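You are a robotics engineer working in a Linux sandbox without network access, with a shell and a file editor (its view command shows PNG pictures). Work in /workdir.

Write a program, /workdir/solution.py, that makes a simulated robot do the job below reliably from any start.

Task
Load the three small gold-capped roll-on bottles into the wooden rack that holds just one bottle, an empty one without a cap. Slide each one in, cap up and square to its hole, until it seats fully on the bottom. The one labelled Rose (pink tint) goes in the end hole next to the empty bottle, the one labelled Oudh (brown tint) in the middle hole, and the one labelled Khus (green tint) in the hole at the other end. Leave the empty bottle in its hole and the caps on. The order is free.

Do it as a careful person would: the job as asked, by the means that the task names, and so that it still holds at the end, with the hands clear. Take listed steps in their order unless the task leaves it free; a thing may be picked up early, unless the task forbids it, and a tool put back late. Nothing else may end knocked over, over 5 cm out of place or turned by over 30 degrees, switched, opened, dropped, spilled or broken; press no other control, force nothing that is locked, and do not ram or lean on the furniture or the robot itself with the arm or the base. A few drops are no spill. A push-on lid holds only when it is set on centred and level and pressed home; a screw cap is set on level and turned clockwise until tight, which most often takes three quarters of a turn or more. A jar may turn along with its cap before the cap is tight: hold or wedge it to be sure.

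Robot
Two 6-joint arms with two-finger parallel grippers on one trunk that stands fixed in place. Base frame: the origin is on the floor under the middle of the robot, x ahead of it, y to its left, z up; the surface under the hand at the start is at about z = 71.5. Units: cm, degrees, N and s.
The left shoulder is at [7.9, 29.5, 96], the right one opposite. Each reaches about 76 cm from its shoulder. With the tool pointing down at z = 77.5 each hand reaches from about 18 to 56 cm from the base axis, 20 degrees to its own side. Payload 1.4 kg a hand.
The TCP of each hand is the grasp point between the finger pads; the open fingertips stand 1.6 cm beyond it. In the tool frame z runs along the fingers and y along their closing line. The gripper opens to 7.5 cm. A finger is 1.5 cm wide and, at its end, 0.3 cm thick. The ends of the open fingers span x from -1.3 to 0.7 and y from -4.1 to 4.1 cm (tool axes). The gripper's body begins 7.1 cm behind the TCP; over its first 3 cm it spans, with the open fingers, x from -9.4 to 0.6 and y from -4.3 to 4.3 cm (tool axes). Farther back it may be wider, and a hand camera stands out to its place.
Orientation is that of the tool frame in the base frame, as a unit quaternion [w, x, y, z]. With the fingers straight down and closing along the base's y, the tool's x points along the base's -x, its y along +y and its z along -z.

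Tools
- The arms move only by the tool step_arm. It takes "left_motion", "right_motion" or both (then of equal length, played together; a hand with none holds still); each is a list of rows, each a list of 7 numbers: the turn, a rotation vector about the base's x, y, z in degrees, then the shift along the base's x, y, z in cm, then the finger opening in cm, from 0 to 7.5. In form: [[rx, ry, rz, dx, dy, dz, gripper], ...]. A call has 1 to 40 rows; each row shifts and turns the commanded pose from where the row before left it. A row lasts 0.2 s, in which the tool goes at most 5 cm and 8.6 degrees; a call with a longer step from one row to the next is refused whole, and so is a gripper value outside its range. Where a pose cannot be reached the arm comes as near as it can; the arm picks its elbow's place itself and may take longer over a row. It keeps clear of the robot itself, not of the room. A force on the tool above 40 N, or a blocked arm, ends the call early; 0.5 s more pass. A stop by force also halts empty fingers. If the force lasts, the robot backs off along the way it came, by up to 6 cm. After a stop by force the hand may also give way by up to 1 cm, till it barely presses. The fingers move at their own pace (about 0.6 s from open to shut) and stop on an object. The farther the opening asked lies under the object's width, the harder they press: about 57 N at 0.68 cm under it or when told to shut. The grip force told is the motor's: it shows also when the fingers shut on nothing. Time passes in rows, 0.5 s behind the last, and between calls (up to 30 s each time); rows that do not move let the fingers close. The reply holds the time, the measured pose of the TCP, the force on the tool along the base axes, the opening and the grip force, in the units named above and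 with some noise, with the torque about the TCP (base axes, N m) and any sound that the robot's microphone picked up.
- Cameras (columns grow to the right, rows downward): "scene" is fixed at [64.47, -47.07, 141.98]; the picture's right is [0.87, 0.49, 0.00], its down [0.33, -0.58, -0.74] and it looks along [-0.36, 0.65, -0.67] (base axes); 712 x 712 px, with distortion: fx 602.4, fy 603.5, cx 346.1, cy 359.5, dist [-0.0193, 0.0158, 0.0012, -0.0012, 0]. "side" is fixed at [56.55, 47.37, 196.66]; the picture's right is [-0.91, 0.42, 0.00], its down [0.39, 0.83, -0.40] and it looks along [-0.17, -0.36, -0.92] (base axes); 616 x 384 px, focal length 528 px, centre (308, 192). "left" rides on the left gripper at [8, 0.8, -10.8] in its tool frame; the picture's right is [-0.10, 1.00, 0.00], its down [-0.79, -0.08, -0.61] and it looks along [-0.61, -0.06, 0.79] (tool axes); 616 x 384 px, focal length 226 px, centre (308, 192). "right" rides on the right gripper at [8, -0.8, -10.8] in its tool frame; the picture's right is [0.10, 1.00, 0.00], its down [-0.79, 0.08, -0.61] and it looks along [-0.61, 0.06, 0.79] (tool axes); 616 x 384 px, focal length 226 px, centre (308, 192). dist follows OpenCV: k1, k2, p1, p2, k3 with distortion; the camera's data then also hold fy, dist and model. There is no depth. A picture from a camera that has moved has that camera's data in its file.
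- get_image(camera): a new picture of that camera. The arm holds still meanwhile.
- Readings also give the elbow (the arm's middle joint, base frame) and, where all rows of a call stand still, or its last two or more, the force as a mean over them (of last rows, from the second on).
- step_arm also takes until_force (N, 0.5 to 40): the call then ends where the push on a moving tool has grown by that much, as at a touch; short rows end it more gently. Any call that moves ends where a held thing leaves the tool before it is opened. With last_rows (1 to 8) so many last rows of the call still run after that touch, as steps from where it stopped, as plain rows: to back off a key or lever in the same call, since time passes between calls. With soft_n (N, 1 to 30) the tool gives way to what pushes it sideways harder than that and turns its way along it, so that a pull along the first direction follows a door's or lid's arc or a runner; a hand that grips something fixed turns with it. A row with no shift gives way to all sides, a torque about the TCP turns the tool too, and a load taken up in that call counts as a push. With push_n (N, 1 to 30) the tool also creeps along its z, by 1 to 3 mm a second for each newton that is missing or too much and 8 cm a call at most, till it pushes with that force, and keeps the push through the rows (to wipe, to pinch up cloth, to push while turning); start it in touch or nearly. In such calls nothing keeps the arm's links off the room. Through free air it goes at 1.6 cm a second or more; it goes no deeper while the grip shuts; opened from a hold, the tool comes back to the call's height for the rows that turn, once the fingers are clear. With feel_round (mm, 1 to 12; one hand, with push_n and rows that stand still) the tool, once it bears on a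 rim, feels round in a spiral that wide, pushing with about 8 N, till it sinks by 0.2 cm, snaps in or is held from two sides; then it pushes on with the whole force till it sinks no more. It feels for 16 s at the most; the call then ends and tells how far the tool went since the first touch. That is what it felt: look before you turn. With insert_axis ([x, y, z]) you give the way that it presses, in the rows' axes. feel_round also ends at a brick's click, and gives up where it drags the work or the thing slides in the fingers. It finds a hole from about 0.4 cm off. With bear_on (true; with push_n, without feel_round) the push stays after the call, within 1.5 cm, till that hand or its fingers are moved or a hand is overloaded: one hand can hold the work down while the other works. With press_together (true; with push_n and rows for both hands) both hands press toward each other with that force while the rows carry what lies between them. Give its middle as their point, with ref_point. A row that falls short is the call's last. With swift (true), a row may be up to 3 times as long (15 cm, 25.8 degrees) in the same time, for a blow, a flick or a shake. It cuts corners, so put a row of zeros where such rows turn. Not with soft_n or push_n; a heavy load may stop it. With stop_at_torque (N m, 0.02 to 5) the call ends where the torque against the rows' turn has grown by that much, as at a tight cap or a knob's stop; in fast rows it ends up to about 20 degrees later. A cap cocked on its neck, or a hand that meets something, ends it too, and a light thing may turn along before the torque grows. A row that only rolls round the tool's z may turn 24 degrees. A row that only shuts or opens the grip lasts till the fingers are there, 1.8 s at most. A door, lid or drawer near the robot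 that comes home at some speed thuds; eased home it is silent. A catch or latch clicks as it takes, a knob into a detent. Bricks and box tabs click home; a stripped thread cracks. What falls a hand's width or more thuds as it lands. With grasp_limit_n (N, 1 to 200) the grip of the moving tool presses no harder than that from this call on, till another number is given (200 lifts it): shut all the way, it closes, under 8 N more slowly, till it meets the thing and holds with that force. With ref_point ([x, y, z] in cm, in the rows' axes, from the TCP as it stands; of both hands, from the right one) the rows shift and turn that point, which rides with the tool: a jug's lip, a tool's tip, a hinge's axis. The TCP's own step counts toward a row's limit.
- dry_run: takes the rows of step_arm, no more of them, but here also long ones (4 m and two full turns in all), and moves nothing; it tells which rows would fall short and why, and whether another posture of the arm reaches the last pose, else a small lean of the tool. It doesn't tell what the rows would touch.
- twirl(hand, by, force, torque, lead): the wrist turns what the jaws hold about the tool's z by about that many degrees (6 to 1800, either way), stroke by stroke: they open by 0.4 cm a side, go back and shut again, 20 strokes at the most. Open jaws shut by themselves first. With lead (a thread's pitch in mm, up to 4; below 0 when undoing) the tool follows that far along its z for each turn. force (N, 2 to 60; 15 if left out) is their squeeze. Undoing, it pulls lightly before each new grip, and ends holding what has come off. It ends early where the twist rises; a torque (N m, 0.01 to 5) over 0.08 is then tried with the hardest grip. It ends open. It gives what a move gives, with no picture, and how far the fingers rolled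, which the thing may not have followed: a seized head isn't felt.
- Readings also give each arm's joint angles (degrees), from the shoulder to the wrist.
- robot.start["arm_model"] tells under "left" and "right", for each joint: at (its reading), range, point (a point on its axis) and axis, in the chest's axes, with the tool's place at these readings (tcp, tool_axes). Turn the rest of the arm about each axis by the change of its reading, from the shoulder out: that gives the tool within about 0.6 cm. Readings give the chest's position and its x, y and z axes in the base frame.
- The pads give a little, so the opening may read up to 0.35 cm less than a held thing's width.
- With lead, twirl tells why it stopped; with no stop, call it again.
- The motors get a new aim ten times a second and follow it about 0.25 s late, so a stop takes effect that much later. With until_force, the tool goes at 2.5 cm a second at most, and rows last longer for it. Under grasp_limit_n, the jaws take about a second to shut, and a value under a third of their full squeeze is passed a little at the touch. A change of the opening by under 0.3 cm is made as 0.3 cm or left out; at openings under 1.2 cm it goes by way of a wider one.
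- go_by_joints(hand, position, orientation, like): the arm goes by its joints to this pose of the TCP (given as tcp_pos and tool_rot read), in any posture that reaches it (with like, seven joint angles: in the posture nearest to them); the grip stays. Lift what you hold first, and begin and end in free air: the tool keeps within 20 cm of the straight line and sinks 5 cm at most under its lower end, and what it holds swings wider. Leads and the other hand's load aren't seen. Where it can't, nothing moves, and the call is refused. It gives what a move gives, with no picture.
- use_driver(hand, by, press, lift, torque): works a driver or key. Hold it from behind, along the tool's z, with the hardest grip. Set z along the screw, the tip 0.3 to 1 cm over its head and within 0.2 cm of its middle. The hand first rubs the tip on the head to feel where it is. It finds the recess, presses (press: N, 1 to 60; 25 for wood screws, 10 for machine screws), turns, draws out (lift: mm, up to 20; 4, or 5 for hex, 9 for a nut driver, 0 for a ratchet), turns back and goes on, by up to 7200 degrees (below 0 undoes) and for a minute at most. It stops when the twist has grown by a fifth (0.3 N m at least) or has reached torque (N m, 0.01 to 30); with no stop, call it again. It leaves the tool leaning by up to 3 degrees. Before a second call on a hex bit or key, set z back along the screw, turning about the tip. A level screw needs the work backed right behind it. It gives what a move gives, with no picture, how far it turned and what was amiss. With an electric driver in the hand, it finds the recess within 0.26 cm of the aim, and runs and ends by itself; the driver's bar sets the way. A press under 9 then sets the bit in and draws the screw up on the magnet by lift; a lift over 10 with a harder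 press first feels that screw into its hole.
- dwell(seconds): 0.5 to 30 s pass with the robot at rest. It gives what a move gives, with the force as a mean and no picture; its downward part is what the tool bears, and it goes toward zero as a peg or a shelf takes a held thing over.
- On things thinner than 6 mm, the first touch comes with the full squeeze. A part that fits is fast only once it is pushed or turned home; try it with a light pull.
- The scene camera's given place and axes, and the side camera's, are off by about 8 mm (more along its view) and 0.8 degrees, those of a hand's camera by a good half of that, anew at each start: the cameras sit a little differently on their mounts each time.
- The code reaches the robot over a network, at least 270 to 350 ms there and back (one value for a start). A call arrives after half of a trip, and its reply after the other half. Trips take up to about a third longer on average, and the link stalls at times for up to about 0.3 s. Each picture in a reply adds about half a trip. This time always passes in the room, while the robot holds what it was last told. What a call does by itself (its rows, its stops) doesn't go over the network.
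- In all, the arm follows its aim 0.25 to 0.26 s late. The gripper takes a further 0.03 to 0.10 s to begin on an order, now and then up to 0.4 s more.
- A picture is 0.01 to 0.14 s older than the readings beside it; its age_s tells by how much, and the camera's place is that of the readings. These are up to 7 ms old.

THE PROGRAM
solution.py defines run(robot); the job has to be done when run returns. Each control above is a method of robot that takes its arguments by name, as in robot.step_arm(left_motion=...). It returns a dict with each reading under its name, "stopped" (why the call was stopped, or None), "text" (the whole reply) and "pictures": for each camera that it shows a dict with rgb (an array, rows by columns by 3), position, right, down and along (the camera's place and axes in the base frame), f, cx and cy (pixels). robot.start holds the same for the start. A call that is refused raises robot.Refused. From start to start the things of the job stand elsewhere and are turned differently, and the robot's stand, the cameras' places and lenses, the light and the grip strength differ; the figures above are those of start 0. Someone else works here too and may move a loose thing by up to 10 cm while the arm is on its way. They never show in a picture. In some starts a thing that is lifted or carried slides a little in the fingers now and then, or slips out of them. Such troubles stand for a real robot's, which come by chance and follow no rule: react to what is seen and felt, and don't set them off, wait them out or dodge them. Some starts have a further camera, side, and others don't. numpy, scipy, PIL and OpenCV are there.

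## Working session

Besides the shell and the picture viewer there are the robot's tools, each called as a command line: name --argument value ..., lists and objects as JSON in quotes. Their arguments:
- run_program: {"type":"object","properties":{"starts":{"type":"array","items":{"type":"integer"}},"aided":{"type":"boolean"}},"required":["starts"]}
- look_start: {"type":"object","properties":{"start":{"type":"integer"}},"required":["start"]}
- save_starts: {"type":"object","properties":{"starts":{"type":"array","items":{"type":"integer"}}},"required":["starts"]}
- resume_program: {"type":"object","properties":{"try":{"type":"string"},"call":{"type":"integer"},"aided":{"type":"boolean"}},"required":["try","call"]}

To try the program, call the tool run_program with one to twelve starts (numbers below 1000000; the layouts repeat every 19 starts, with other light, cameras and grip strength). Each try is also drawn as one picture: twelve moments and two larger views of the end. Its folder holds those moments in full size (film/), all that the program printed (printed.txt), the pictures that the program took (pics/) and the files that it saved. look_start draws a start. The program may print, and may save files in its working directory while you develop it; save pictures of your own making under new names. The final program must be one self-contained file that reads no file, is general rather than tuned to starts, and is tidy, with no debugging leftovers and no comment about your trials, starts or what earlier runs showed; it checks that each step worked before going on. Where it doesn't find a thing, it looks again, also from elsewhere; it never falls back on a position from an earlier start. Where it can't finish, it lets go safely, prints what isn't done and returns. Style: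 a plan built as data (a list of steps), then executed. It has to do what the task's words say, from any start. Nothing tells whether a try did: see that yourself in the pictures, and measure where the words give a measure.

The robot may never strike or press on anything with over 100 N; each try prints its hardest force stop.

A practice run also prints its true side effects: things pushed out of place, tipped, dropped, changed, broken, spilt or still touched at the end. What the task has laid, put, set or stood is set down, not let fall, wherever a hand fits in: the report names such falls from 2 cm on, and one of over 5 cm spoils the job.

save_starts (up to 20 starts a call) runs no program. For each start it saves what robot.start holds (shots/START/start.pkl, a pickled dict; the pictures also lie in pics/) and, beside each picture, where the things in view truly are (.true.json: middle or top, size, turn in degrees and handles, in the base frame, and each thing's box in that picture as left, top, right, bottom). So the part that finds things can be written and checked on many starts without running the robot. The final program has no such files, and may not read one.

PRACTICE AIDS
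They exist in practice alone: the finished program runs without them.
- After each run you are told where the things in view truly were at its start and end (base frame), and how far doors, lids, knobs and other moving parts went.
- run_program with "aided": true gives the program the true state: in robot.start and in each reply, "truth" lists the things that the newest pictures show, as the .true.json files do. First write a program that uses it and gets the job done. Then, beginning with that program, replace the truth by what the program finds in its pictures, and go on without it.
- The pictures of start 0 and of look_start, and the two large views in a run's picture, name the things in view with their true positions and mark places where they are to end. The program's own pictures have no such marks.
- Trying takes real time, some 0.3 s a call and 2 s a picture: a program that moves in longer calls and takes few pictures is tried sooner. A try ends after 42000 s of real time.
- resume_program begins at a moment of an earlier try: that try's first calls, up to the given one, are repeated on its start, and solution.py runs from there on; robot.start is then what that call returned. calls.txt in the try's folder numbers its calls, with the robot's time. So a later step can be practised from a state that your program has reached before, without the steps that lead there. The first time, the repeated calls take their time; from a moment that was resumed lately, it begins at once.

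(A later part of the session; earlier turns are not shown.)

run_program --starts '[200,201,202,203,204,205,206,207,208,209,210,211]'

```text
start 200: the program ran to its end; ended at 225 s after 203 calls; force stops 0; side effects: none; picture: runs/022_start200/film.png
truly, at the start (base frame, cm): labelled roll-on bottle middle [55.2, 15.6, 74.8], turned -135.0 degrees; first sales rack hole top [34.1, -5.5, 72.3], turned -135.0 degrees; labelled roll-on bottle middle [46.0, 10.6, 74.8], turned -135.0 degrees; third sales rack hole top [29.0, -10.6, 72.3], turned -135.0 degrees; labelled roll-on bottle middle [41.0, 1.4, 74.8], turned -135.0 degrees; fifth sales rack hole top [23.9, -15.7, 72.3], turned -135.0 degrees; roll-on bottle middle [31.5, -8.1, 75.6], turned -135.0 degrees; sales rack middle [29.0, -10.6, 73.0], turned -135.0 degrees; gold cap middle [41.0, 1.4, 78.1], turned -135.0 degrees; felt pen middle [47.7, -17.9, 71.9], turned -37.0 degrees; syringe plunger middle [52.1, -23.3, 72.4], slid to -0.0 (shut 0.0, open 5.8); syringe middle [53.5, -22.2, 72.4], turned -141.0 degrees; roller plug middle [57.0, -7.4, 72.5], turned 62.0 degrees; gold cap middle [46.0, 10.6, 78.1], turned -135.0 degrees; steel plug dish middle [58.7, -8.5, 72.3], turned -135.0 degrees; roller plug middle [59.8, -10.4, 72.5], turned -31.0 degrees
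truly, at the end (base frame, cm): labelled roll-on bottle middle [34.3, -5.8, 75.6], turned -142.0 degrees; first sales rack hole top [34.2, -5.7, 72.3], turned -135.0 degrees; labelled roll-on bottle middle [29.1, -11.0, 75.6], turned -141.0 degrees; third sales rack hole top [29.1, -10.8, 72.3], turned -135.0 degrees; labelled roll-on bottle middle [24.0, -16.0, 75.6], turned -137.0 degrees; fifth sales rack hole top [24.0, -15.8, 72.3], turned -135.0 degrees; roll-on bottle middle [31.6, -8.2, 75.6], turned -135.0 degrees; tester card middle [20.5, -47.4, 71.5], turned -140.0 degrees; tester card middle [26.9, -39.6, 71.5], turned -131.0 degrees; small glass beaker middle [11.3, -58.0, 74.4], turned -135.0 degrees; small steel funnel middle [21.6, -61.9, 73.5], turned -135.0 degrees; atomiser button middle [24.7, -72.8, 81.3], slid to -0.0 (shut 0.0, open 0.6); rose water atomiser middle [24.7, -72.8, 75.8], turned -135.0 degrees; roll-on bottle middle [55.7, -45.3, 87.8], turned -115.0 degrees; gold cap middle [24.0, -16.0, 78.9], turned -137.0 degrees; sponge middle [4.6, -67.5, 72.8]
truly, parts that move: syringe plunger slides from 0 (shut) to 58 (open) mm: -0 at the start, -0 to -0 on the way, -0 at the end; atomiser button slides from 0 (shut) to 6 (open) mm: -0 at the start, -0 to -0 on the way, -0 at the end
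All three bottles are seated.

start 201: the program ran to its end; ended at 214 s after 151 calls; force stops 0; side effects: none; picture: runs/022_start201/film.png
truly, at the start (base frame, cm): labelled roll-on bottle middle [62.2, 8.5, 74.8], turned -135.0 degrees; first sales rack hole top [41.2, -12.6, 72.3], turned -135.0 degrees; labelled roll-on bottle middle [53.0, 3.5, 74.8], turned -135.0 degrees; third sales rack hole top [36.1, -17.7, 72.3], turned -135.0 degrees; labelled roll-on bottle middle [48.1, -5.7, 74.8], turned -135.0 degrees; fifth sales rack hole top [31.0, -22.8, 72.3], turned -135.0 degrees; roll-on bottle middle [38.6, -15.1, 75.6], turned -135.0 degrees; sales rack middle [36.1, -17.7, 73.0], turned -135.0 degrees; gold cap middle [48.1, -5.7, 78.1], turned -135.0 degrees; felt pen middle [54.8, -25.0, 71.9], turned -37.0 degrees; gold cap middle [53.0, 3.5, 78.1], turned -135.0 degrees; tester card middle [33.9, -46.7, 71.5], turned -131.0 degrees; syringe plunger middle [59.2, -30.4, 72.4], slid to -0.0 (shut 0.0, open 5.8); syringe middle [60.6, -29.3, 72.4], turned -141.0 degrees; roller plug middle [64.0, -14.5, 72.5], turned 62.0 degrees; steel plug dish middle [65.8, -15.6, 72.3], turned -135.0 degrees
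truly, at the end (base frame, cm): labelled roll-on bottle middle [41.5, -12.7, 75.6], turned -127.0 degrees; first sales rack hole top [41.3, -12.7, 72.3], turned -135.0 degrees; labelled roll-on bottle middle [36.3, -18.0, 75.6], turned -133.0 degrees; third sales rack hole top [36.2, -17.8, 72.3], turned -135.0 degrees; labelled roll-on bottle middle [31.2, -23.0, 75.6], turned -140.0 degrees; fifth sales rack hole top [31.1, -22.9, 72.3], turned -135.0 degrees; roll-on bottle middle [38.7, -15.2, 75.6], turned -135.0 degrees; tester card middle [27.6, -54.4, 71.5], turned -140.0 degrees; tester card middle [33.9, -46.7, 71.5], turned -131.0 degrees; small glass beaker middle [18.4, -65.1, 74.4], turned -135.0 degrees; gold cap middle [31.2, -23.0, 78.9], turned -140.0 degrees; small steel funnel middle [28.6, -68.9, 73.5], turned -135.0 degrees; atomiser button middle [31.8, -79.9, 81.3], slid to -0.0 (shut 0.0, open 0.6); gold cap middle [36.3, -18.0, 78.9], turned -133.0 degrees; sponge middle [11.7, -74.6, 72.8]; rose water atomiser middle [31.8, -79.9, 75.8], turned -135.0 degrees
truly, parts that move: syringe plunger slides from 0 (shut) to 58 (open) mm: -0 at the start, -0 to -0 on the way, -0 at the end; atomiser button slides from 0 (shut) to 6 (open) mm: -0 at the start, -0 to -0 on the way, -0 at the end
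All three bottles are seated.

start 202: the program ran to its end; ended at 303 s after 259 calls; force stops 0; side effects: none; picture: runs/022_start202/film.png
truly, at the start (base frame, cm): labelled roll-on bottle middle [55.2, 8.5, 74.8], turned -135.0 degrees; first sales rack hole top [34.1, -12.6, 72.3], turned -135.0 degrees; labelled roll-on bottle middle [46.0, 3.5, 74.8], turned -135.0 degrees; third sales rack hole top [29.0, -17.7, 72.3], turned -135.0 degrees; labelled roll-on bottle middle [41.0, -5.7, 74.8], turned -135.0 degrees; fifth sales rack hole top [23.9, -22.8, 72.3], turned -135.0 degrees; roll-on bottle middle [31.5, -15.1, 75.6], turned -135.0 degrees; sales rack middle [29.0, -17.7, 73.0], turned -135.0 degrees; gold cap middle [41.0, -5.7, 78.1], turned -135.0 degrees; felt pen middle [47.7, -25.0, 71.9], turned -37.0 degrees; tester card middle [26.9, -46.7, 71.5], turned -131.0 degrees; syringe plunger middle [52.1, -30.4, 72.4], slid to -0.0 (shut 0.0, open 5.8); syringe middle [53.5, -29.3, 72.4], turned -141.0 degrees; roll-on bottle middle [55.7, -52.4, 87.8], turned -115.0 degrees; gold cap middle [46.0, 3.5, 78.1], turned -135.0 degrees; roller plug middle [57.0, -14.5, 72.5], turned 62.0 degrees
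truly, at the end (base frame, cm): labelled roll-on bottle middle [34.3, -12.9, 75.6], turned -135.0 degrees; first sales rack hole top [34.2, -12.7, 72.3], turned -136.0 degrees; labelled roll-on bottle middle [29.0, -18.0, 75.6], turned -136.0 degrees; third sales rack hole top [29.0, -17.7, 72.3], turned -136.0 degrees; labelled roll-on bottle middle [23.8, -23.0, 75.6], turned -142.0 degrees; fifth sales rack hole top [23.8, -22.7, 72.3], turned -136.0 degrees; roll-on bottle middle [31.6, -15.2, 75.6], turned -136.0 degrees; tester card middle [26.9, -46.7, 71.5], turned -131.0 degrees; tester card middle [20.5, -54.4, 71.5], turned -140.0 degrees; gold cap middle [23.8, -23.0, 78.9], turned -142.0 degrees; small glass beaker middle [11.3, -65.1, 74.4], turned -135.0 degrees; small steel funnel middle [21.6, -68.9, 73.5], turned -135.0 degrees; roll-on bottle middle [55.7, -52.4, 87.8], turned -115.0 degrees; gold cap middle [29.0, -18.0, 78.9], turned -136.0 degrees; atomiser button middle [24.7, -79.9, 81.3], slid to -0.0 (shut 0.0, open 0.6); sales rack middle [29.0, -17.7, 73.0], turned -136.0 degrees
truly, parts that move: syringe plunger slides from 0 (shut) to 58 (open) mm: -0 at the start, -0 to -0 on the way, -0 at the end; atomiser button slides from 0 (shut) to 6 (open) mm: -0 at the start, -0 to -0 on the way, -0 at the end
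All three bottles are seated.

start 203: the program ran to its end; ended at 221 s after 163 calls; force stops 0; side effects: none; picture: runs/022_start203/film.png
truly, at the start (base frame, cm): labelled roll-on bottle middle [62.2, 15.6, 74.8], turned -135.0 degrees; first sales rack hole top [41.2, -5.5, 72.3], turned -135.0 degrees; labelled roll-on bottle middle [53.0, 10.6, 74.8], turned -135.0 degrees; third sales rack hole top [36.1, -10.6, 72.3], turned -135.0 degrees; labelled roll-on bottle middle [48.1, 1.4, 74.8], turned -135.0 degrees; fifth sales rack hole top [31.0, -15.7, 72.3], turned -135.0 degrees; roll-on bottle middle [38.6, -8.1, 75.6], turned -135.0 degrees; sales rack middle [36.1, -10.6, 73.0], turned -135.0 degrees; gold cap middle [48.1, 1.4, 78.1], turned -135.0 degrees; felt pen middle [54.8, -17.9, 71.9], turned -37.0 degrees; tester card middle [33.9, -39.6, 71.5], turned -131.0 degrees; syringe plunger middle [59.2, -23.3, 72.4], slid to -0.0 (shut 0.0, open 5.8); syringe middle [60.6, -22.2, 72.4], turned -141.0 degrees; gold cap middle [53.0, 10.6, 78.1], turned -135.0 degrees; roller plug middle [64.0, -7.4, 72.5], turned 62.0 degrees; steel plug dish middle [65.8, -8.5, 72.3], turned -135.0 degrees
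truly, at the end (base frame, cm): labelled roll-on bottle middle [41.4, -5.8, 75.6], turned -133.0 degrees; first sales rack hole top [41.3, -5.7, 72.3], turned -134.0 degrees; labelled roll-on bottle middle [36.4, -10.9, 75.6], turned -133.0 degrees; third sales rack hole top [36.2, -10.8, 72.3], turned -134.0 degrees; labelled roll-on bottle middle [31.3, -16.1, 75.6], turned -143.0 degrees; fifth sales rack hole top [31.2, -16.0, 72.3], turned -134.0 degrees; roll-on bottle middle [38.8, -8.2, 75.6], turned -134.0 degrees; small glass beaker middle [18.4, -58.0, 74.4], turned -135.0 degrees; tester card middle [27.6, -47.4, 71.5], turned -140.0 degrees; small steel funnel middle [28.6, -61.9, 73.5], turned -135.0 degrees; tester card middle [33.9, -39.6, 71.5], turned -131.0 degrees; atomiser button middle [31.8, -72.8, 81.3], slid to -0.0 (shut 0.0, open 0.6); sponge middle [11.7, -67.5, 72.8]; rose water atomiser middle [31.8, -72.8, 75.8], turned -135.0 degrees; gold cap middle [31.3, -16.1, 78.9], turned -143.0 degrees; roll-on bottle middle [62.7, -45.3, 87.8], turned -115.0 degrees
truly, parts that move: syringe plunger slides from 0 (shut) to 58 (open) mm: -0 at the start, -0 to -0 on the way, -0 at the end; atomiser button slides from 0 (shut) to 6 (open) mm: -0 at the start, -0 to -0 on the way, -0 at the end
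All three bottles are seated.

start 204: the program ran to its end; ended at 224 s after 155 calls; force stops 0; side effects: none; picture: runs/022_start204/film.png
truly, at the start (base frame, cm): labelled roll-on bottle middle [65.8, 19.1, 74.8], turned -135.0 degrees; first sales rack hole top [44.7, -2.0, 72.3], turned -135.0 degrees; labelled roll-on bottle middle [56.6, 14.1, 74.8], turned -135.0 degrees; third sales rack hole top [39.6, -7.1, 72.3], turned -135.0 degrees; labelled roll-on bottle middle [51.6, 4.9, 74.8], turned -135.0 degrees; fifth sales rack hole top [34.5, -12.2, 72.3], turned -135.0 degrees; roll-on bottle middle [42.1, -4.5, 75.6], turned -135.0 degrees; sales rack middle [39.6, -7.1, 73.0], turned -135.0 degrees; gold cap middle [51.6, 4.9, 78.1], turned -135.0 degrees; tester card middle [37.5, -36.1, 71.5], turned -131.0 degrees; felt pen middle [58.4, -14.3, 71.9], turned -37.0 degrees; gold cap middle [56.6, 14.1, 78.1], turned -135.0 degrees; syringe plunger middle [62.7, -19.8, 72.4], slid to -0.0 (shut 0.0, open 5.8); syringe middle [64.2, -18.6, 72.4], turned -141.0 degrees; tester card middle [31.1, -43.8, 71.5], turned -140.0 degrees; roller plug middle [67.6, -3.9, 72.5], turned 62.0 degrees
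truly, at the end (base frame, cm): labelled roll-on bottle middle [45.0, -2.2, 75.6], turned -134.0 degrees; first sales rack hole top [44.8, -2.1, 72.3], turned -135.0 degrees; labelled roll-on bottle middle [39.8, -7.2, 75.6], turned -136.0 degrees; third sales rack hole top [39.7, -7.2, 72.3], turned -135.0 degrees; labelled roll-on bottle middle [34.8, -12.3, 75.6], turned -143.0 degrees; fifth sales rack hole top [34.6, -12.2, 72.3], turned -135.0 degrees; roll-on bottle middle [42.3, -4.6, 75.6], turned -135.0 degrees; small glass beaker middle [21.9, -54.4, 74.4], turned -135.0 degrees; tester card middle [31.1, -43.8, 71.5], turned -140.0 degrees; small steel funnel middle [32.2, -58.3, 73.5], turned -135.0 degrees; atomiser button middle [35.4, -69.3, 81.3], slid to -0.0 (shut 0.0, open 0.6); sponge middle [15.2, -64.0, 72.8]; tester card middle [37.5, -36.1, 71.5], turned -131.0 degrees; rose water atomiser middle [35.4, -69.3, 75.8], turned -135.0 degrees; oil pump middle [36.1, -87.8, 90.4], slid to -0.0 (shut 0.0, open 1.3); kitchen scale middle [5.7, -77.1, 72.4], turned -135.0 degrees
truly, parts that move: syringe plunger slides from 0 (shut) to 58 (open) mm: -0 at the start, -0 to -0 on the way, -0 at the end; atomiser button slides from 0 (shut) to 6 (open) mm: -0 at the start, -0 to -0 on the way, -0 at the end; oil pump slides from 0 (shut) to 13 (open) mm: -0 at the start, -0 to -0 on the way, -0 at the end
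All three bottles are seated.

start 205: the program ran to its end; ended at 235 s after 157 calls; force stops 0; side effects: none; picture: runs/022_start205/film.png
truly, at the start (base frame, cm): labelled roll-on bottle middle [72.8, 19.1, 74.8], turned -135.0 degrees; first sales rack hole top [51.8, -2.0, 72.3], turned -135.0 degrees; labelled roll-on bottle middle [63.6, 14.1, 74.8], turned -135.0 degrees; third sales rack hole top [46.7, -7.1, 72.3], turned -135.0 degrees; labelled roll-on bottle middle [58.7, 4.9, 74.8], turned -135.0 degrees; fifth sales rack hole top [41.6, -12.2, 72.3], turned -135.0 degrees; roll-on bottle middle [49.2, -4.5, 75.6], turned -135.0 degrees; sales rack middle [46.7, -7.1, 73.0], turned -135.0 degrees; gold cap middle [58.7, 4.9, 78.1], turned -135.0 degrees; gold cap middle [63.6, 14.1, 78.1], turned -135.0 degrees; tester card middle [44.5, -36.1, 71.5], turned -131.0 degrees; felt pen middle [65.4, -14.3, 71.9], turned -37.0 degrees; tester card middle [38.2, -43.8, 71.5], turned -140.0 degrees; gold cap middle [72.8, 19.1, 78.1], turned -135.0 degrees; syringe plunger middle [69.8, -19.8, 72.4], slid to -0.0 (shut 0.0, open 5.8); syringe middle [71.2, -18.6, 72.4], turned -141.0 degrees
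truly, at the end (base frame, cm): labelled roll-on bottle middle [52.0, -2.2, 75.6], turned -141.0 degrees; first sales rack hole top [51.8, -2.1, 72.3], turned -134.0 degrees; labelled roll-on bottle middle [46.9, -7.4, 75.6], turned -142.0 degrees; third sales rack hole top [46.8, -7.2, 72.3], turned -134.0 degrees; labelled roll-on bottle middle [41.9, -12.5, 75.6], turned -139.0 degrees; fifth sales rack hole top [41.8, -12.3, 72.3], turned -134.0 degrees; roll-on bottle middle [49.5, -4.5, 75.6], turned -137.0 degrees; small glass beaker middle [29.0, -54.4, 74.4], turned -135.0 degrees; sponge middle [22.3, -64.0, 72.8]; tester card middle [38.2, -43.8, 71.5], turned -140.0 degrees; small steel funnel middle [39.2, -58.3, 73.5], turned -135.0 degrees; atomiser button middle [42.4, -69.3, 81.3], slid to -0.0 (shut 0.0, open 0.6); tester card middle [44.5, -36.1, 71.5], turned -131.0 degrees; rose water atomiser middle [42.4, -69.3, 75.8], turned -135.0 degrees; kitchen scale middle [12.7, -77.1, 72.4], turned -135.0 degrees; gold cap middle [41.9, -12.5, 78.9], turned -139.0 degrees
truly, parts that move: syringe plunger slides from 0 (shut) to 58 (open) mm: -0 at the start, -0 to -0 on the way, -0 at the end; atomiser button slides from 0 (shut) to 6 (open) mm: -0 at the start, -0 to -0 on the way, -0 at the end
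All three bottles are seated.

start 206: the program ran to its end; ended at 239 s after 172 calls; force stops 0; side effects: none; picture: runs/022_start206/film.png
truly, at the start (base frame, cm): labelled roll-on bottle middle [62.2, 15.6, 74.8], turned -135.0 degrees; first sales rack hole top [41.2, -5.5, 72.3], turned -135.0 degrees; labelled roll-on bottle middle [53.0, 10.6, 74.8], turned -135.0 degrees; third sales rack hole top [36.1, -10.6, 72.3], turned -135.0 degrees; labelled roll-on bottle middle [48.1, 1.4, 74.8], turned -135.0 degrees; fifth sales rack hole top [31.0, -15.7, 72.3], turned -135.0 degrees; roll-on bottle middle [38.6, -8.1, 75.6], turned -135.0 degrees; sales rack middle [36.1, -10.6, 73.0], turned -135.0 degrees; gold cap middle [48.1, 1.4, 78.1], turned -135.0 degrees; felt pen middle [54.8, -17.9, 71.9], turned -37.0 degrees; gold cap middle [53.0, 10.6, 78.1], turned -135.0 degrees; tester card middle [33.9, -39.6, 71.5], turned -131.0 degrees; syringe plunger middle [59.2, -23.3, 72.4], slid to -0.0 (shut 0.0, open 5.8); syringe middle [60.6, -22.2, 72.4], turned -141.0 degrees; roller plug middle [64.0, -7.4, 72.5], turned 62.0 degrees; steel plug dish middle [65.8, -8.5, 72.3], turned -135.0 degrees
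truly, at the end (base frame, cm): labelled roll-on bottle middle [41.6, -5.9, 75.6], turned -137.0 degrees; first sales rack hole top [41.5, -5.8, 72.3], turned -136.0 degrees; labelled roll-on bottle middle [36.4, -10.9, 75.6], turned -137.0 degrees; third sales rack hole top [36.3, -10.8, 72.3], turned -136.0 degrees; labelled roll-on bottle middle [31.1, -16.0, 75.6], turned -133.0 degrees; fifth sales rack hole top [31.1, -15.8, 72.3], turned -136.0 degrees; roll-on bottle middle [38.9, -8.3, 75.6], turned -136.0 degrees; small glass beaker middle [18.4, -58.0, 74.4], turned -135.0 degrees; tester card middle [27.6, -47.4, 71.5], turned -140.0 degrees; tester card middle [33.9, -39.6, 71.5], turned -131.0 degrees; small steel funnel middle [28.6, -61.9, 73.5], turned -135.0 degrees; atomiser button middle [31.8, -72.8, 81.3], slid to -0.0 (shut 0.0, open 0.6); sponge middle [11.7, -67.5, 72.8]; rose water atomiser middle [31.8, -72.8, 75.8], turned -135.0 degrees; gold cap middle [31.1, -16.0, 78.9], turned -133.0 degrees; roll-on bottle middle [62.7, -45.3, 87.8], turned -115.0 degrees
truly, parts that move: syringe plunger slides from 0 (shut) to 58 (open) mm: -0 at the start, -0 to -0 on the way, -0 at the end; atomiser button slides from 0 (shut) to 6 (open) mm: -0 at the start, -0 to -0 on the way, -0 at the end
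All three bottles are seated.

start 207: the program ran to its end; ended at 231 s after 160 calls; force stops 0; side effects: none; picture: runs/022_start207/film.png
truly, at the start (base frame, cm): labelled roll-on bottle middle [65.8, 19.1, 74.8], turned -135.0 degrees; first sales rack hole top [44.7, -2.0, 72.3], turned -135.0 degrees; labelled roll-on bottle middle [56.6, 14.1, 74.8], turned -135.0 degrees; third sales rack hole top [39.6, -7.1, 72.3], turned -135.0 degrees; labelled roll-on bottle middle [51.6, 4.9, 74.8], turned -135.0 degrees; fifth sales rack hole top [34.5, -12.2, 72.3], turned -135.0 degrees; roll-on bottle middle [42.1, -4.5, 75.6], turned -135.0 degrees; sales rack middle [39.6, -7.1, 73.0], turned -135.0 degrees; gold cap middle [51.6, 4.9, 78.1], turned -135.0 degrees; tester card middle [37.5, -36.1, 71.5], turned -131.0 degrees; felt pen middle [58.4, -14.3, 71.9], turned -37.0 degrees; gold cap middle [56.6, 14.1, 78.1], turned -135.0 degrees; syringe plunger middle [62.7, -19.8, 72.4], slid to -0.0 (shut 0.0, open 5.8); syringe middle [64.2, -18.6, 72.4], turned -141.0 degrees; tester card middle [31.1, -43.8, 71.5], turned -140.0 degrees; roller plug middle [67.6, -3.9, 72.5], turned 62.0 degrees
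truly, at the end (base frame, cm): labelled roll-on bottle middle [45.0, -2.2, 75.6], turned -136.0 degrees; first sales rack hole top [44.8, -2.1, 72.3], turned -135.0 degrees; labelled roll-on bottle middle [39.8, -7.2, 75.6], turned -137.0 degrees; third sales rack hole top [39.7, -7.1, 72.3], turned -135.0 degrees; labelled roll-on bottle middle [34.6, -12.3, 75.6], turned -143.0 degrees; fifth sales rack hole top [34.6, -12.2, 72.3], turned -135.0 degrees; roll-on bottle middle [42.2, -4.6, 75.6], turned -135.0 degrees; small glass beaker middle [21.9, -54.4, 74.4], turned -135.0 degrees; tester card middle [31.1, -43.8, 71.5], turned -140.0 degrees; small steel funnel middle [32.2, -58.3, 73.5], turned -135.0 degrees; atomiser button middle [35.4, -69.3, 81.3], slid to -0.0 (shut 0.0, open 0.6); sponge middle [15.2, -64.0, 72.8]; tester card middle [37.5, -36.1, 71.5], turned -131.0 degrees; rose water atomiser middle [35.4, -69.3, 75.8], turned -135.0 degrees; gold cap middle [34.6, -12.3, 78.9], turned -143.0 degrees; oil pump middle [36.1, -87.8, 90.4], slid to -0.0 (shut 0.0, open 1.3)
truly, parts that move: syringe plunger slides from 0 (shut) to 58 (open) mm: -0 at the start, -0 to -0 on the way, -0 at the end; atomiser button slides from 0 (shut) to 6 (open) mm: -0 at the start, -0 to -0 on the way, -0 at the end; oil pump slides from 0 (shut) to 13 (open) mm: -0 at the start, -0 to -0 on the way, -0 at the end
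All three bottles are seated.

start 208: the program ran to its end; ended at 211 s after 139 calls; force stops 0; side effects: none; picture: runs/022_start208/film.png
truly, at the start (base frame, cm): labelled roll-on bottle middle [72.8, 19.1, 74.8], turned -135.0 degrees; first sales rack hole top [51.8, -2.0, 72.3], turned -135.0 degrees; labelled roll-on bottle middle [63.6, 14.1, 74.8], turned -135.0 degrees; third sales rack hole top [46.7, -7.1, 72.3], turned -135.0 degrees; labelled roll-on bottle middle [58.7, 4.9, 74.8], turned -135.0 degrees; fifth sales rack hole top [41.6, -12.2, 72.3], turned -135.0 degrees; roll-on bottle middle [49.2, -4.5, 75.6], turned -135.0 degrees; sales rack middle [46.7, -7.1, 73.0], turned -135.0 degrees; gold cap middle [58.7, 4.9, 78.1], turned -135.0 degrees; gold cap middle [63.6, 14.1, 78.1], turned -135.0 degrees
truly, at the end (base frame, cm): labelled roll-on bottle middle [52.0, -2.2, 75.6], turned -140.0 degrees; first sales rack hole top [51.9, -2.1, 72.3], turned -135.0 degrees; labelled roll-on bottle middle [47.0, -7.3, 75.6], turned -142.0 degrees; third sales rack hole top [46.8, -7.2, 72.3], turned -135.0 degrees; labelled roll-on bottle middle [41.8, -12.4, 75.6], turned -140.0 degrees; fifth sales rack hole top [41.7, -12.3, 72.3], turned -135.0 degrees; roll-on bottle middle [49.3, -4.6, 75.6], turned -135.0 degrees; small glass beaker middle [29.0, -54.4, 74.4], turned -135.0 degrees; sponge middle [22.3, -64.0, 72.8]; tester card middle [38.2, -43.8, 71.5], turned -140.0 degrees; small steel funnel middle [39.2, -58.3, 73.5], turned -135.0 degrees; atomiser button middle [42.4, -69.3, 81.3], slid to -0.0 (shut 0.0, open 0.6); tester card middle [44.5, -36.1, 71.5], turned -131.0 degrees; rose water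 atomiser middle [42.4, -69.3, 75.8], turned -135.0 degrees; kitchen scale middle [12.7, -77.1, 72.4], turned -135.0 degrees
truly, parts that move: syringe plunger slides from 0 (shut) to 58 (open) mm: -0 at the start, -0 to -0 on the way, -0 at the end; atomiser button slides from 0 (shut) to 6 (open) mm: -0 at the start, -0 to -0 on the way, -0 at the end
All three bottles are seated.

start 209: the program ran to its end; ended at 218 s after 162 calls; force stops 0; side effects: none; picture: runs/022_start209/film.png
truly, at the start (base frame, cm): labelled roll-on bottle middle [62.2, 22.6, 74.8], turned -135.0 degrees; first sales rack hole top [41.2, 1.6, 72.3], turned -135.0 degrees; labelled roll-on bottle middle [53.0, 17.7, 74.8], turned -135.0 degrees; third sales rack hole top [36.1, -3.5, 72.3], turned -135.0 degrees; labelled roll-on bottle middle [48.1, 8.5, 74.8], turned -135.0 degrees; fifth sales rack hole top [31.0, -8.6, 72.3], turned -135.0 degrees; roll-on bottle middle [38.6, -1.0, 75.6], turned -135.0 degrees; sales rack middle [36.1, -3.5, 73.0], turned -135.0 degrees; gold cap middle [48.1, 8.5, 78.1], turned -135.0 degrees; gold cap middle [53.0, 17.7, 78.1], turned -135.0 degrees; felt pen middle [54.8, -10.8, 71.9], turned -37.0 degrees; gold cap middle [62.2, 22.6, 78.1], turned -135.0 degrees; tester card middle [33.9, -32.5, 71.5], turned -131.0 degrees; syringe plunger middle [59.2, -16.3, 72.4], slid to -0.0 (shut 0.0, open 5.8); syringe middle [60.6, -15.1, 72.4], turned -141.0 degrees; roller plug middle [64.0, -0.4, 72.5], turned 62.0 degrees
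truly, at the end (base frame, cm): labelled roll-on bottle middle [41.5, 1.3, 75.6], turned -136.0 degrees; first sales rack hole top [41.3, 1.4, 72.3], turned -135.0 degrees; labelled roll-on bottle middle [36.4, -3.8, 75.6], turned -136.0 degrees; third sales rack hole top [36.2, -3.7, 72.3], turned -135.0 degrees; labelled roll-on bottle middle [31.2, -8.9, 75.6], turned -135.0 degrees; fifth sales rack hole top [31.1, -8.7, 72.3], turned -135.0 degrees; roll-on bottle middle [38.8, -1.1, 75.6], turned -135.0 degrees; small glass beaker middle [18.4, -50.9, 74.4], turned -135.0 degrees; atomiser button middle [31.8, -65.8, 81.3], slid to -0.0 (shut 0.0, open 0.6); small steel funnel middle [28.6, -54.8, 73.5], turned -135.0 degrees; tester card middle [27.6, -40.3, 71.5], turned -140.0 degrees; sponge middle [11.7, -60.4, 72.8]; rose water atomiser middle [31.8, -65.8, 75.8], turned -135.0 degrees; tester card middle [33.9, -32.5, 71.5], turned -131.0 degrees; oil pump middle [32.6, -84.2, 90.4], slid to -0.0 (shut 0.0, open 1.3); glass stirring rod middle [41.4, -77.4, 77.5], turned -135.0 degrees
truly, parts that move: syringe plunger slides from 0 (shut) to 58 (open) mm: -0 at the start, -0 to -0 on the way, -0 at the end; oil pump slides from 0 (shut) to 13 (open) mm: -0 at the start, -0 to -0 on the way, -0 at the end; atomiser button slides from 0 (shut) to 6 (open) mm: -0 at the start, -0 to -0 on the way, -0 at the end
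All three bottles are seated.

start 210: the program ran to its end; ended at 232 s after 162 calls; force stops 0; side effects: none; picture: runs/022_start210/film.png
truly, at the start (base frame, cm): labelled roll-on bottle middle [65.8, 4.9, 74.8], turned -135.0 degrees; first sales rack hole top [44.7, -16.1, 72.3], turned -135.0 degrees; labelled roll-on bottle middle [56.6, 0.0, 74.8], turned -135.0 degrees; third sales rack hole top [39.6, -21.2, 72.3], turned -135.0 degrees; labelled roll-on bottle middle [51.6, -9.2, 74.8], turned -135.0 degrees; fifth sales rack hole top [34.5, -26.3, 72.3], turned -135.0 degrees; roll-on bottle middle [42.1, -18.7, 75.6], turned -135.0 degrees; sales rack middle [39.6, -21.2, 73.0], turned -135.0 degrees; gold cap middle [51.6, -9.2, 78.1], turned -135.0 degrees; felt pen middle [58.4, -28.5, 71.9], turned -37.0 degrees; gold cap middle [56.6, 0.0, 78.1], turned -135.0 degrees; tester card middle [37.5, -50.2, 71.5], turned -131.0 degrees; syringe plunger middle [62.7, -33.9, 72.4], slid to -0.0 (shut 0.0, open 5.8); syringe middle [64.2, -32.8, 72.4], turned -141.0 degrees; roller plug middle [67.6, -18.0, 72.5], turned 62.0 degrees; tester card middle [31.1, -58.0, 71.5], turned -140.0 degrees
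truly, at the end (base frame, cm): labelled roll-on bottle middle [44.7, -16.3, 75.6], turned -154.0 degrees; first sales rack hole top [44.7, -16.1, 72.3], turned -135.0 degrees; labelled roll-on bottle middle [39.6, -21.2, 75.6], turned -142.0 degrees; third sales rack hole top [39.5, -21.2, 72.3], turned -135.0 degrees; labelled roll-on bottle middle [34.5, -26.4, 75.6], turned -137.0 degrees; fifth sales rack hole top [34.4, -26.2, 72.3], turned -135.0 degrees; roll-on bottle middle [42.1, -18.6, 75.6], turned -135.0 degrees; tester card middle [31.1, -58.0, 71.5], turned -140.0 degrees; tester card middle [37.5, -50.2, 71.5], turned -131.0 degrees; gold cap middle [34.5, -26.4, 78.9], turned -137.0 degrees; small glass beaker middle [21.9, -68.6, 74.4], turned -135.0 degrees; small steel funnel middle [32.2, -72.5, 73.5], turned -135.0 degrees; gold cap middle [39.6, -21.2, 78.9], turned -142.0 degrees; sponge middle [15.2, -78.1, 72.8]; sales rack middle [39.5, -21.2, 73.0], turned -135.0 degrees; atomiser button middle [35.4, -83.4, 81.3], slid to -0.0 (shut 0.0, open 0.6)
truly, parts that move: syringe plunger slides from 0 (shut) to 58 (open) mm: -0 at the start, -0 to -0 on the way, -0 at the end; atomiser button slides from 0 (shut) to 6 (open) mm: -0 at the start, -0 to -0 on the way, -0 at the end
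All three bottles are seated.

start 211: the program ran to its end; ended at 269 s after 226 calls; force stops 0; side effects: none; picture: runs/022_start211/film.png
truly, at the start (base frame, cm): labelled roll-on bottle middle [55.2, 15.6, 74.8], turned -135.0 degrees; first sales rack hole top [34.1, -5.5, 72.3], turned -135.0 degrees; labelled roll-on bottle middle [46.0, 10.6, 74.8], turned -135.0 degrees; third sales rack hole top [29.0, -10.6, 72.3], turned -135.0 degrees; labelled roll-on bottle middle [41.0, 1.4, 74.8], turned -135.0 degrees; fifth sales rack hole top [23.9, -15.7, 72.3], turned -135.0 degrees; roll-on bottle middle [31.5, -8.1, 75.6], turned -135.0 degrees; sales rack middle [29.0, -10.6, 73.0], turned -135.0 degrees; felt pen middle [47.7, -17.9, 71.9], turned -37.0 degrees; gold cap middle [41.0, 1.4, 78.1], turned -135.0 degrees; syringe plunger middle [52.1, -23.3, 72.4], slid to -0.0 (shut 0.0, open 5.8); syringe middle [53.5, -22.2, 72.4], turned -141.0 degrees; tester card middle [26.9, -39.6, 71.5], turned -131.0 degrees; roller plug middle [57.0, -7.4, 72.5], turned 62.0 degrees; roller plug middle [59.8, -10.4, 72.5], turned -31.0 degrees; roll-on bottle middle [55.7, -45.3, 87.8], turned -115.0 degrees
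truly, at the end (base frame, cm): labelled roll-on bottle middle [34.3, -5.7, 75.6], turned -129.0 degrees; first sales rack hole top [34.2, -5.6, 72.3], turned -135.0 degrees; labelled roll-on bottle middle [29.2, -10.9, 75.6], turned -139.0 degrees; third sales rack hole top [29.1, -10.7, 72.3], turned -135.0 degrees; labelled roll-on bottle middle [24.1, -15.9, 75.6], turned -135.0 degrees; fifth sales rack hole top [24.0, -15.8, 72.3], turned -135.0 degrees; roll-on bottle middle [31.6, -8.2, 75.6], turned -135.0 degrees; tester card middle [20.5, -47.4, 71.5], turned -140.0 degrees; tester card middle [26.9, -39.6, 71.5], turned -131.0 degrees; small glass beaker middle [11.3, -58.0, 74.4], turned -135.0 degrees; small steel funnel middle [21.6, -61.9, 73.5], turned -135.0 degrees; atomiser button middle [24.7, -72.8, 81.3], slid to -0.0 (shut 0.0, open 0.6); rose water atomiser middle [24.7, -72.8, 75.8], turned -135.0 degrees; gold cap middle [24.1, -15.9, 78.9], turned -135.0 degrees; roller plug middle [59.7, -52.7, 85.1], turned 91.0 degrees; gold cap middle [29.2, -10.9, 78.9], turned -139.0 degrees
truly, parts that move: syringe plunger slides from 0 (shut) to 58 (open) mm: -0 at the start, -0 to -0 on the way, -0 at the end; atomiser button slides from 0 (shut) to 6 (open) mm: -0 at the start, -0 to -0 on the way, -0 at the end
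All three bottles are seated.
```

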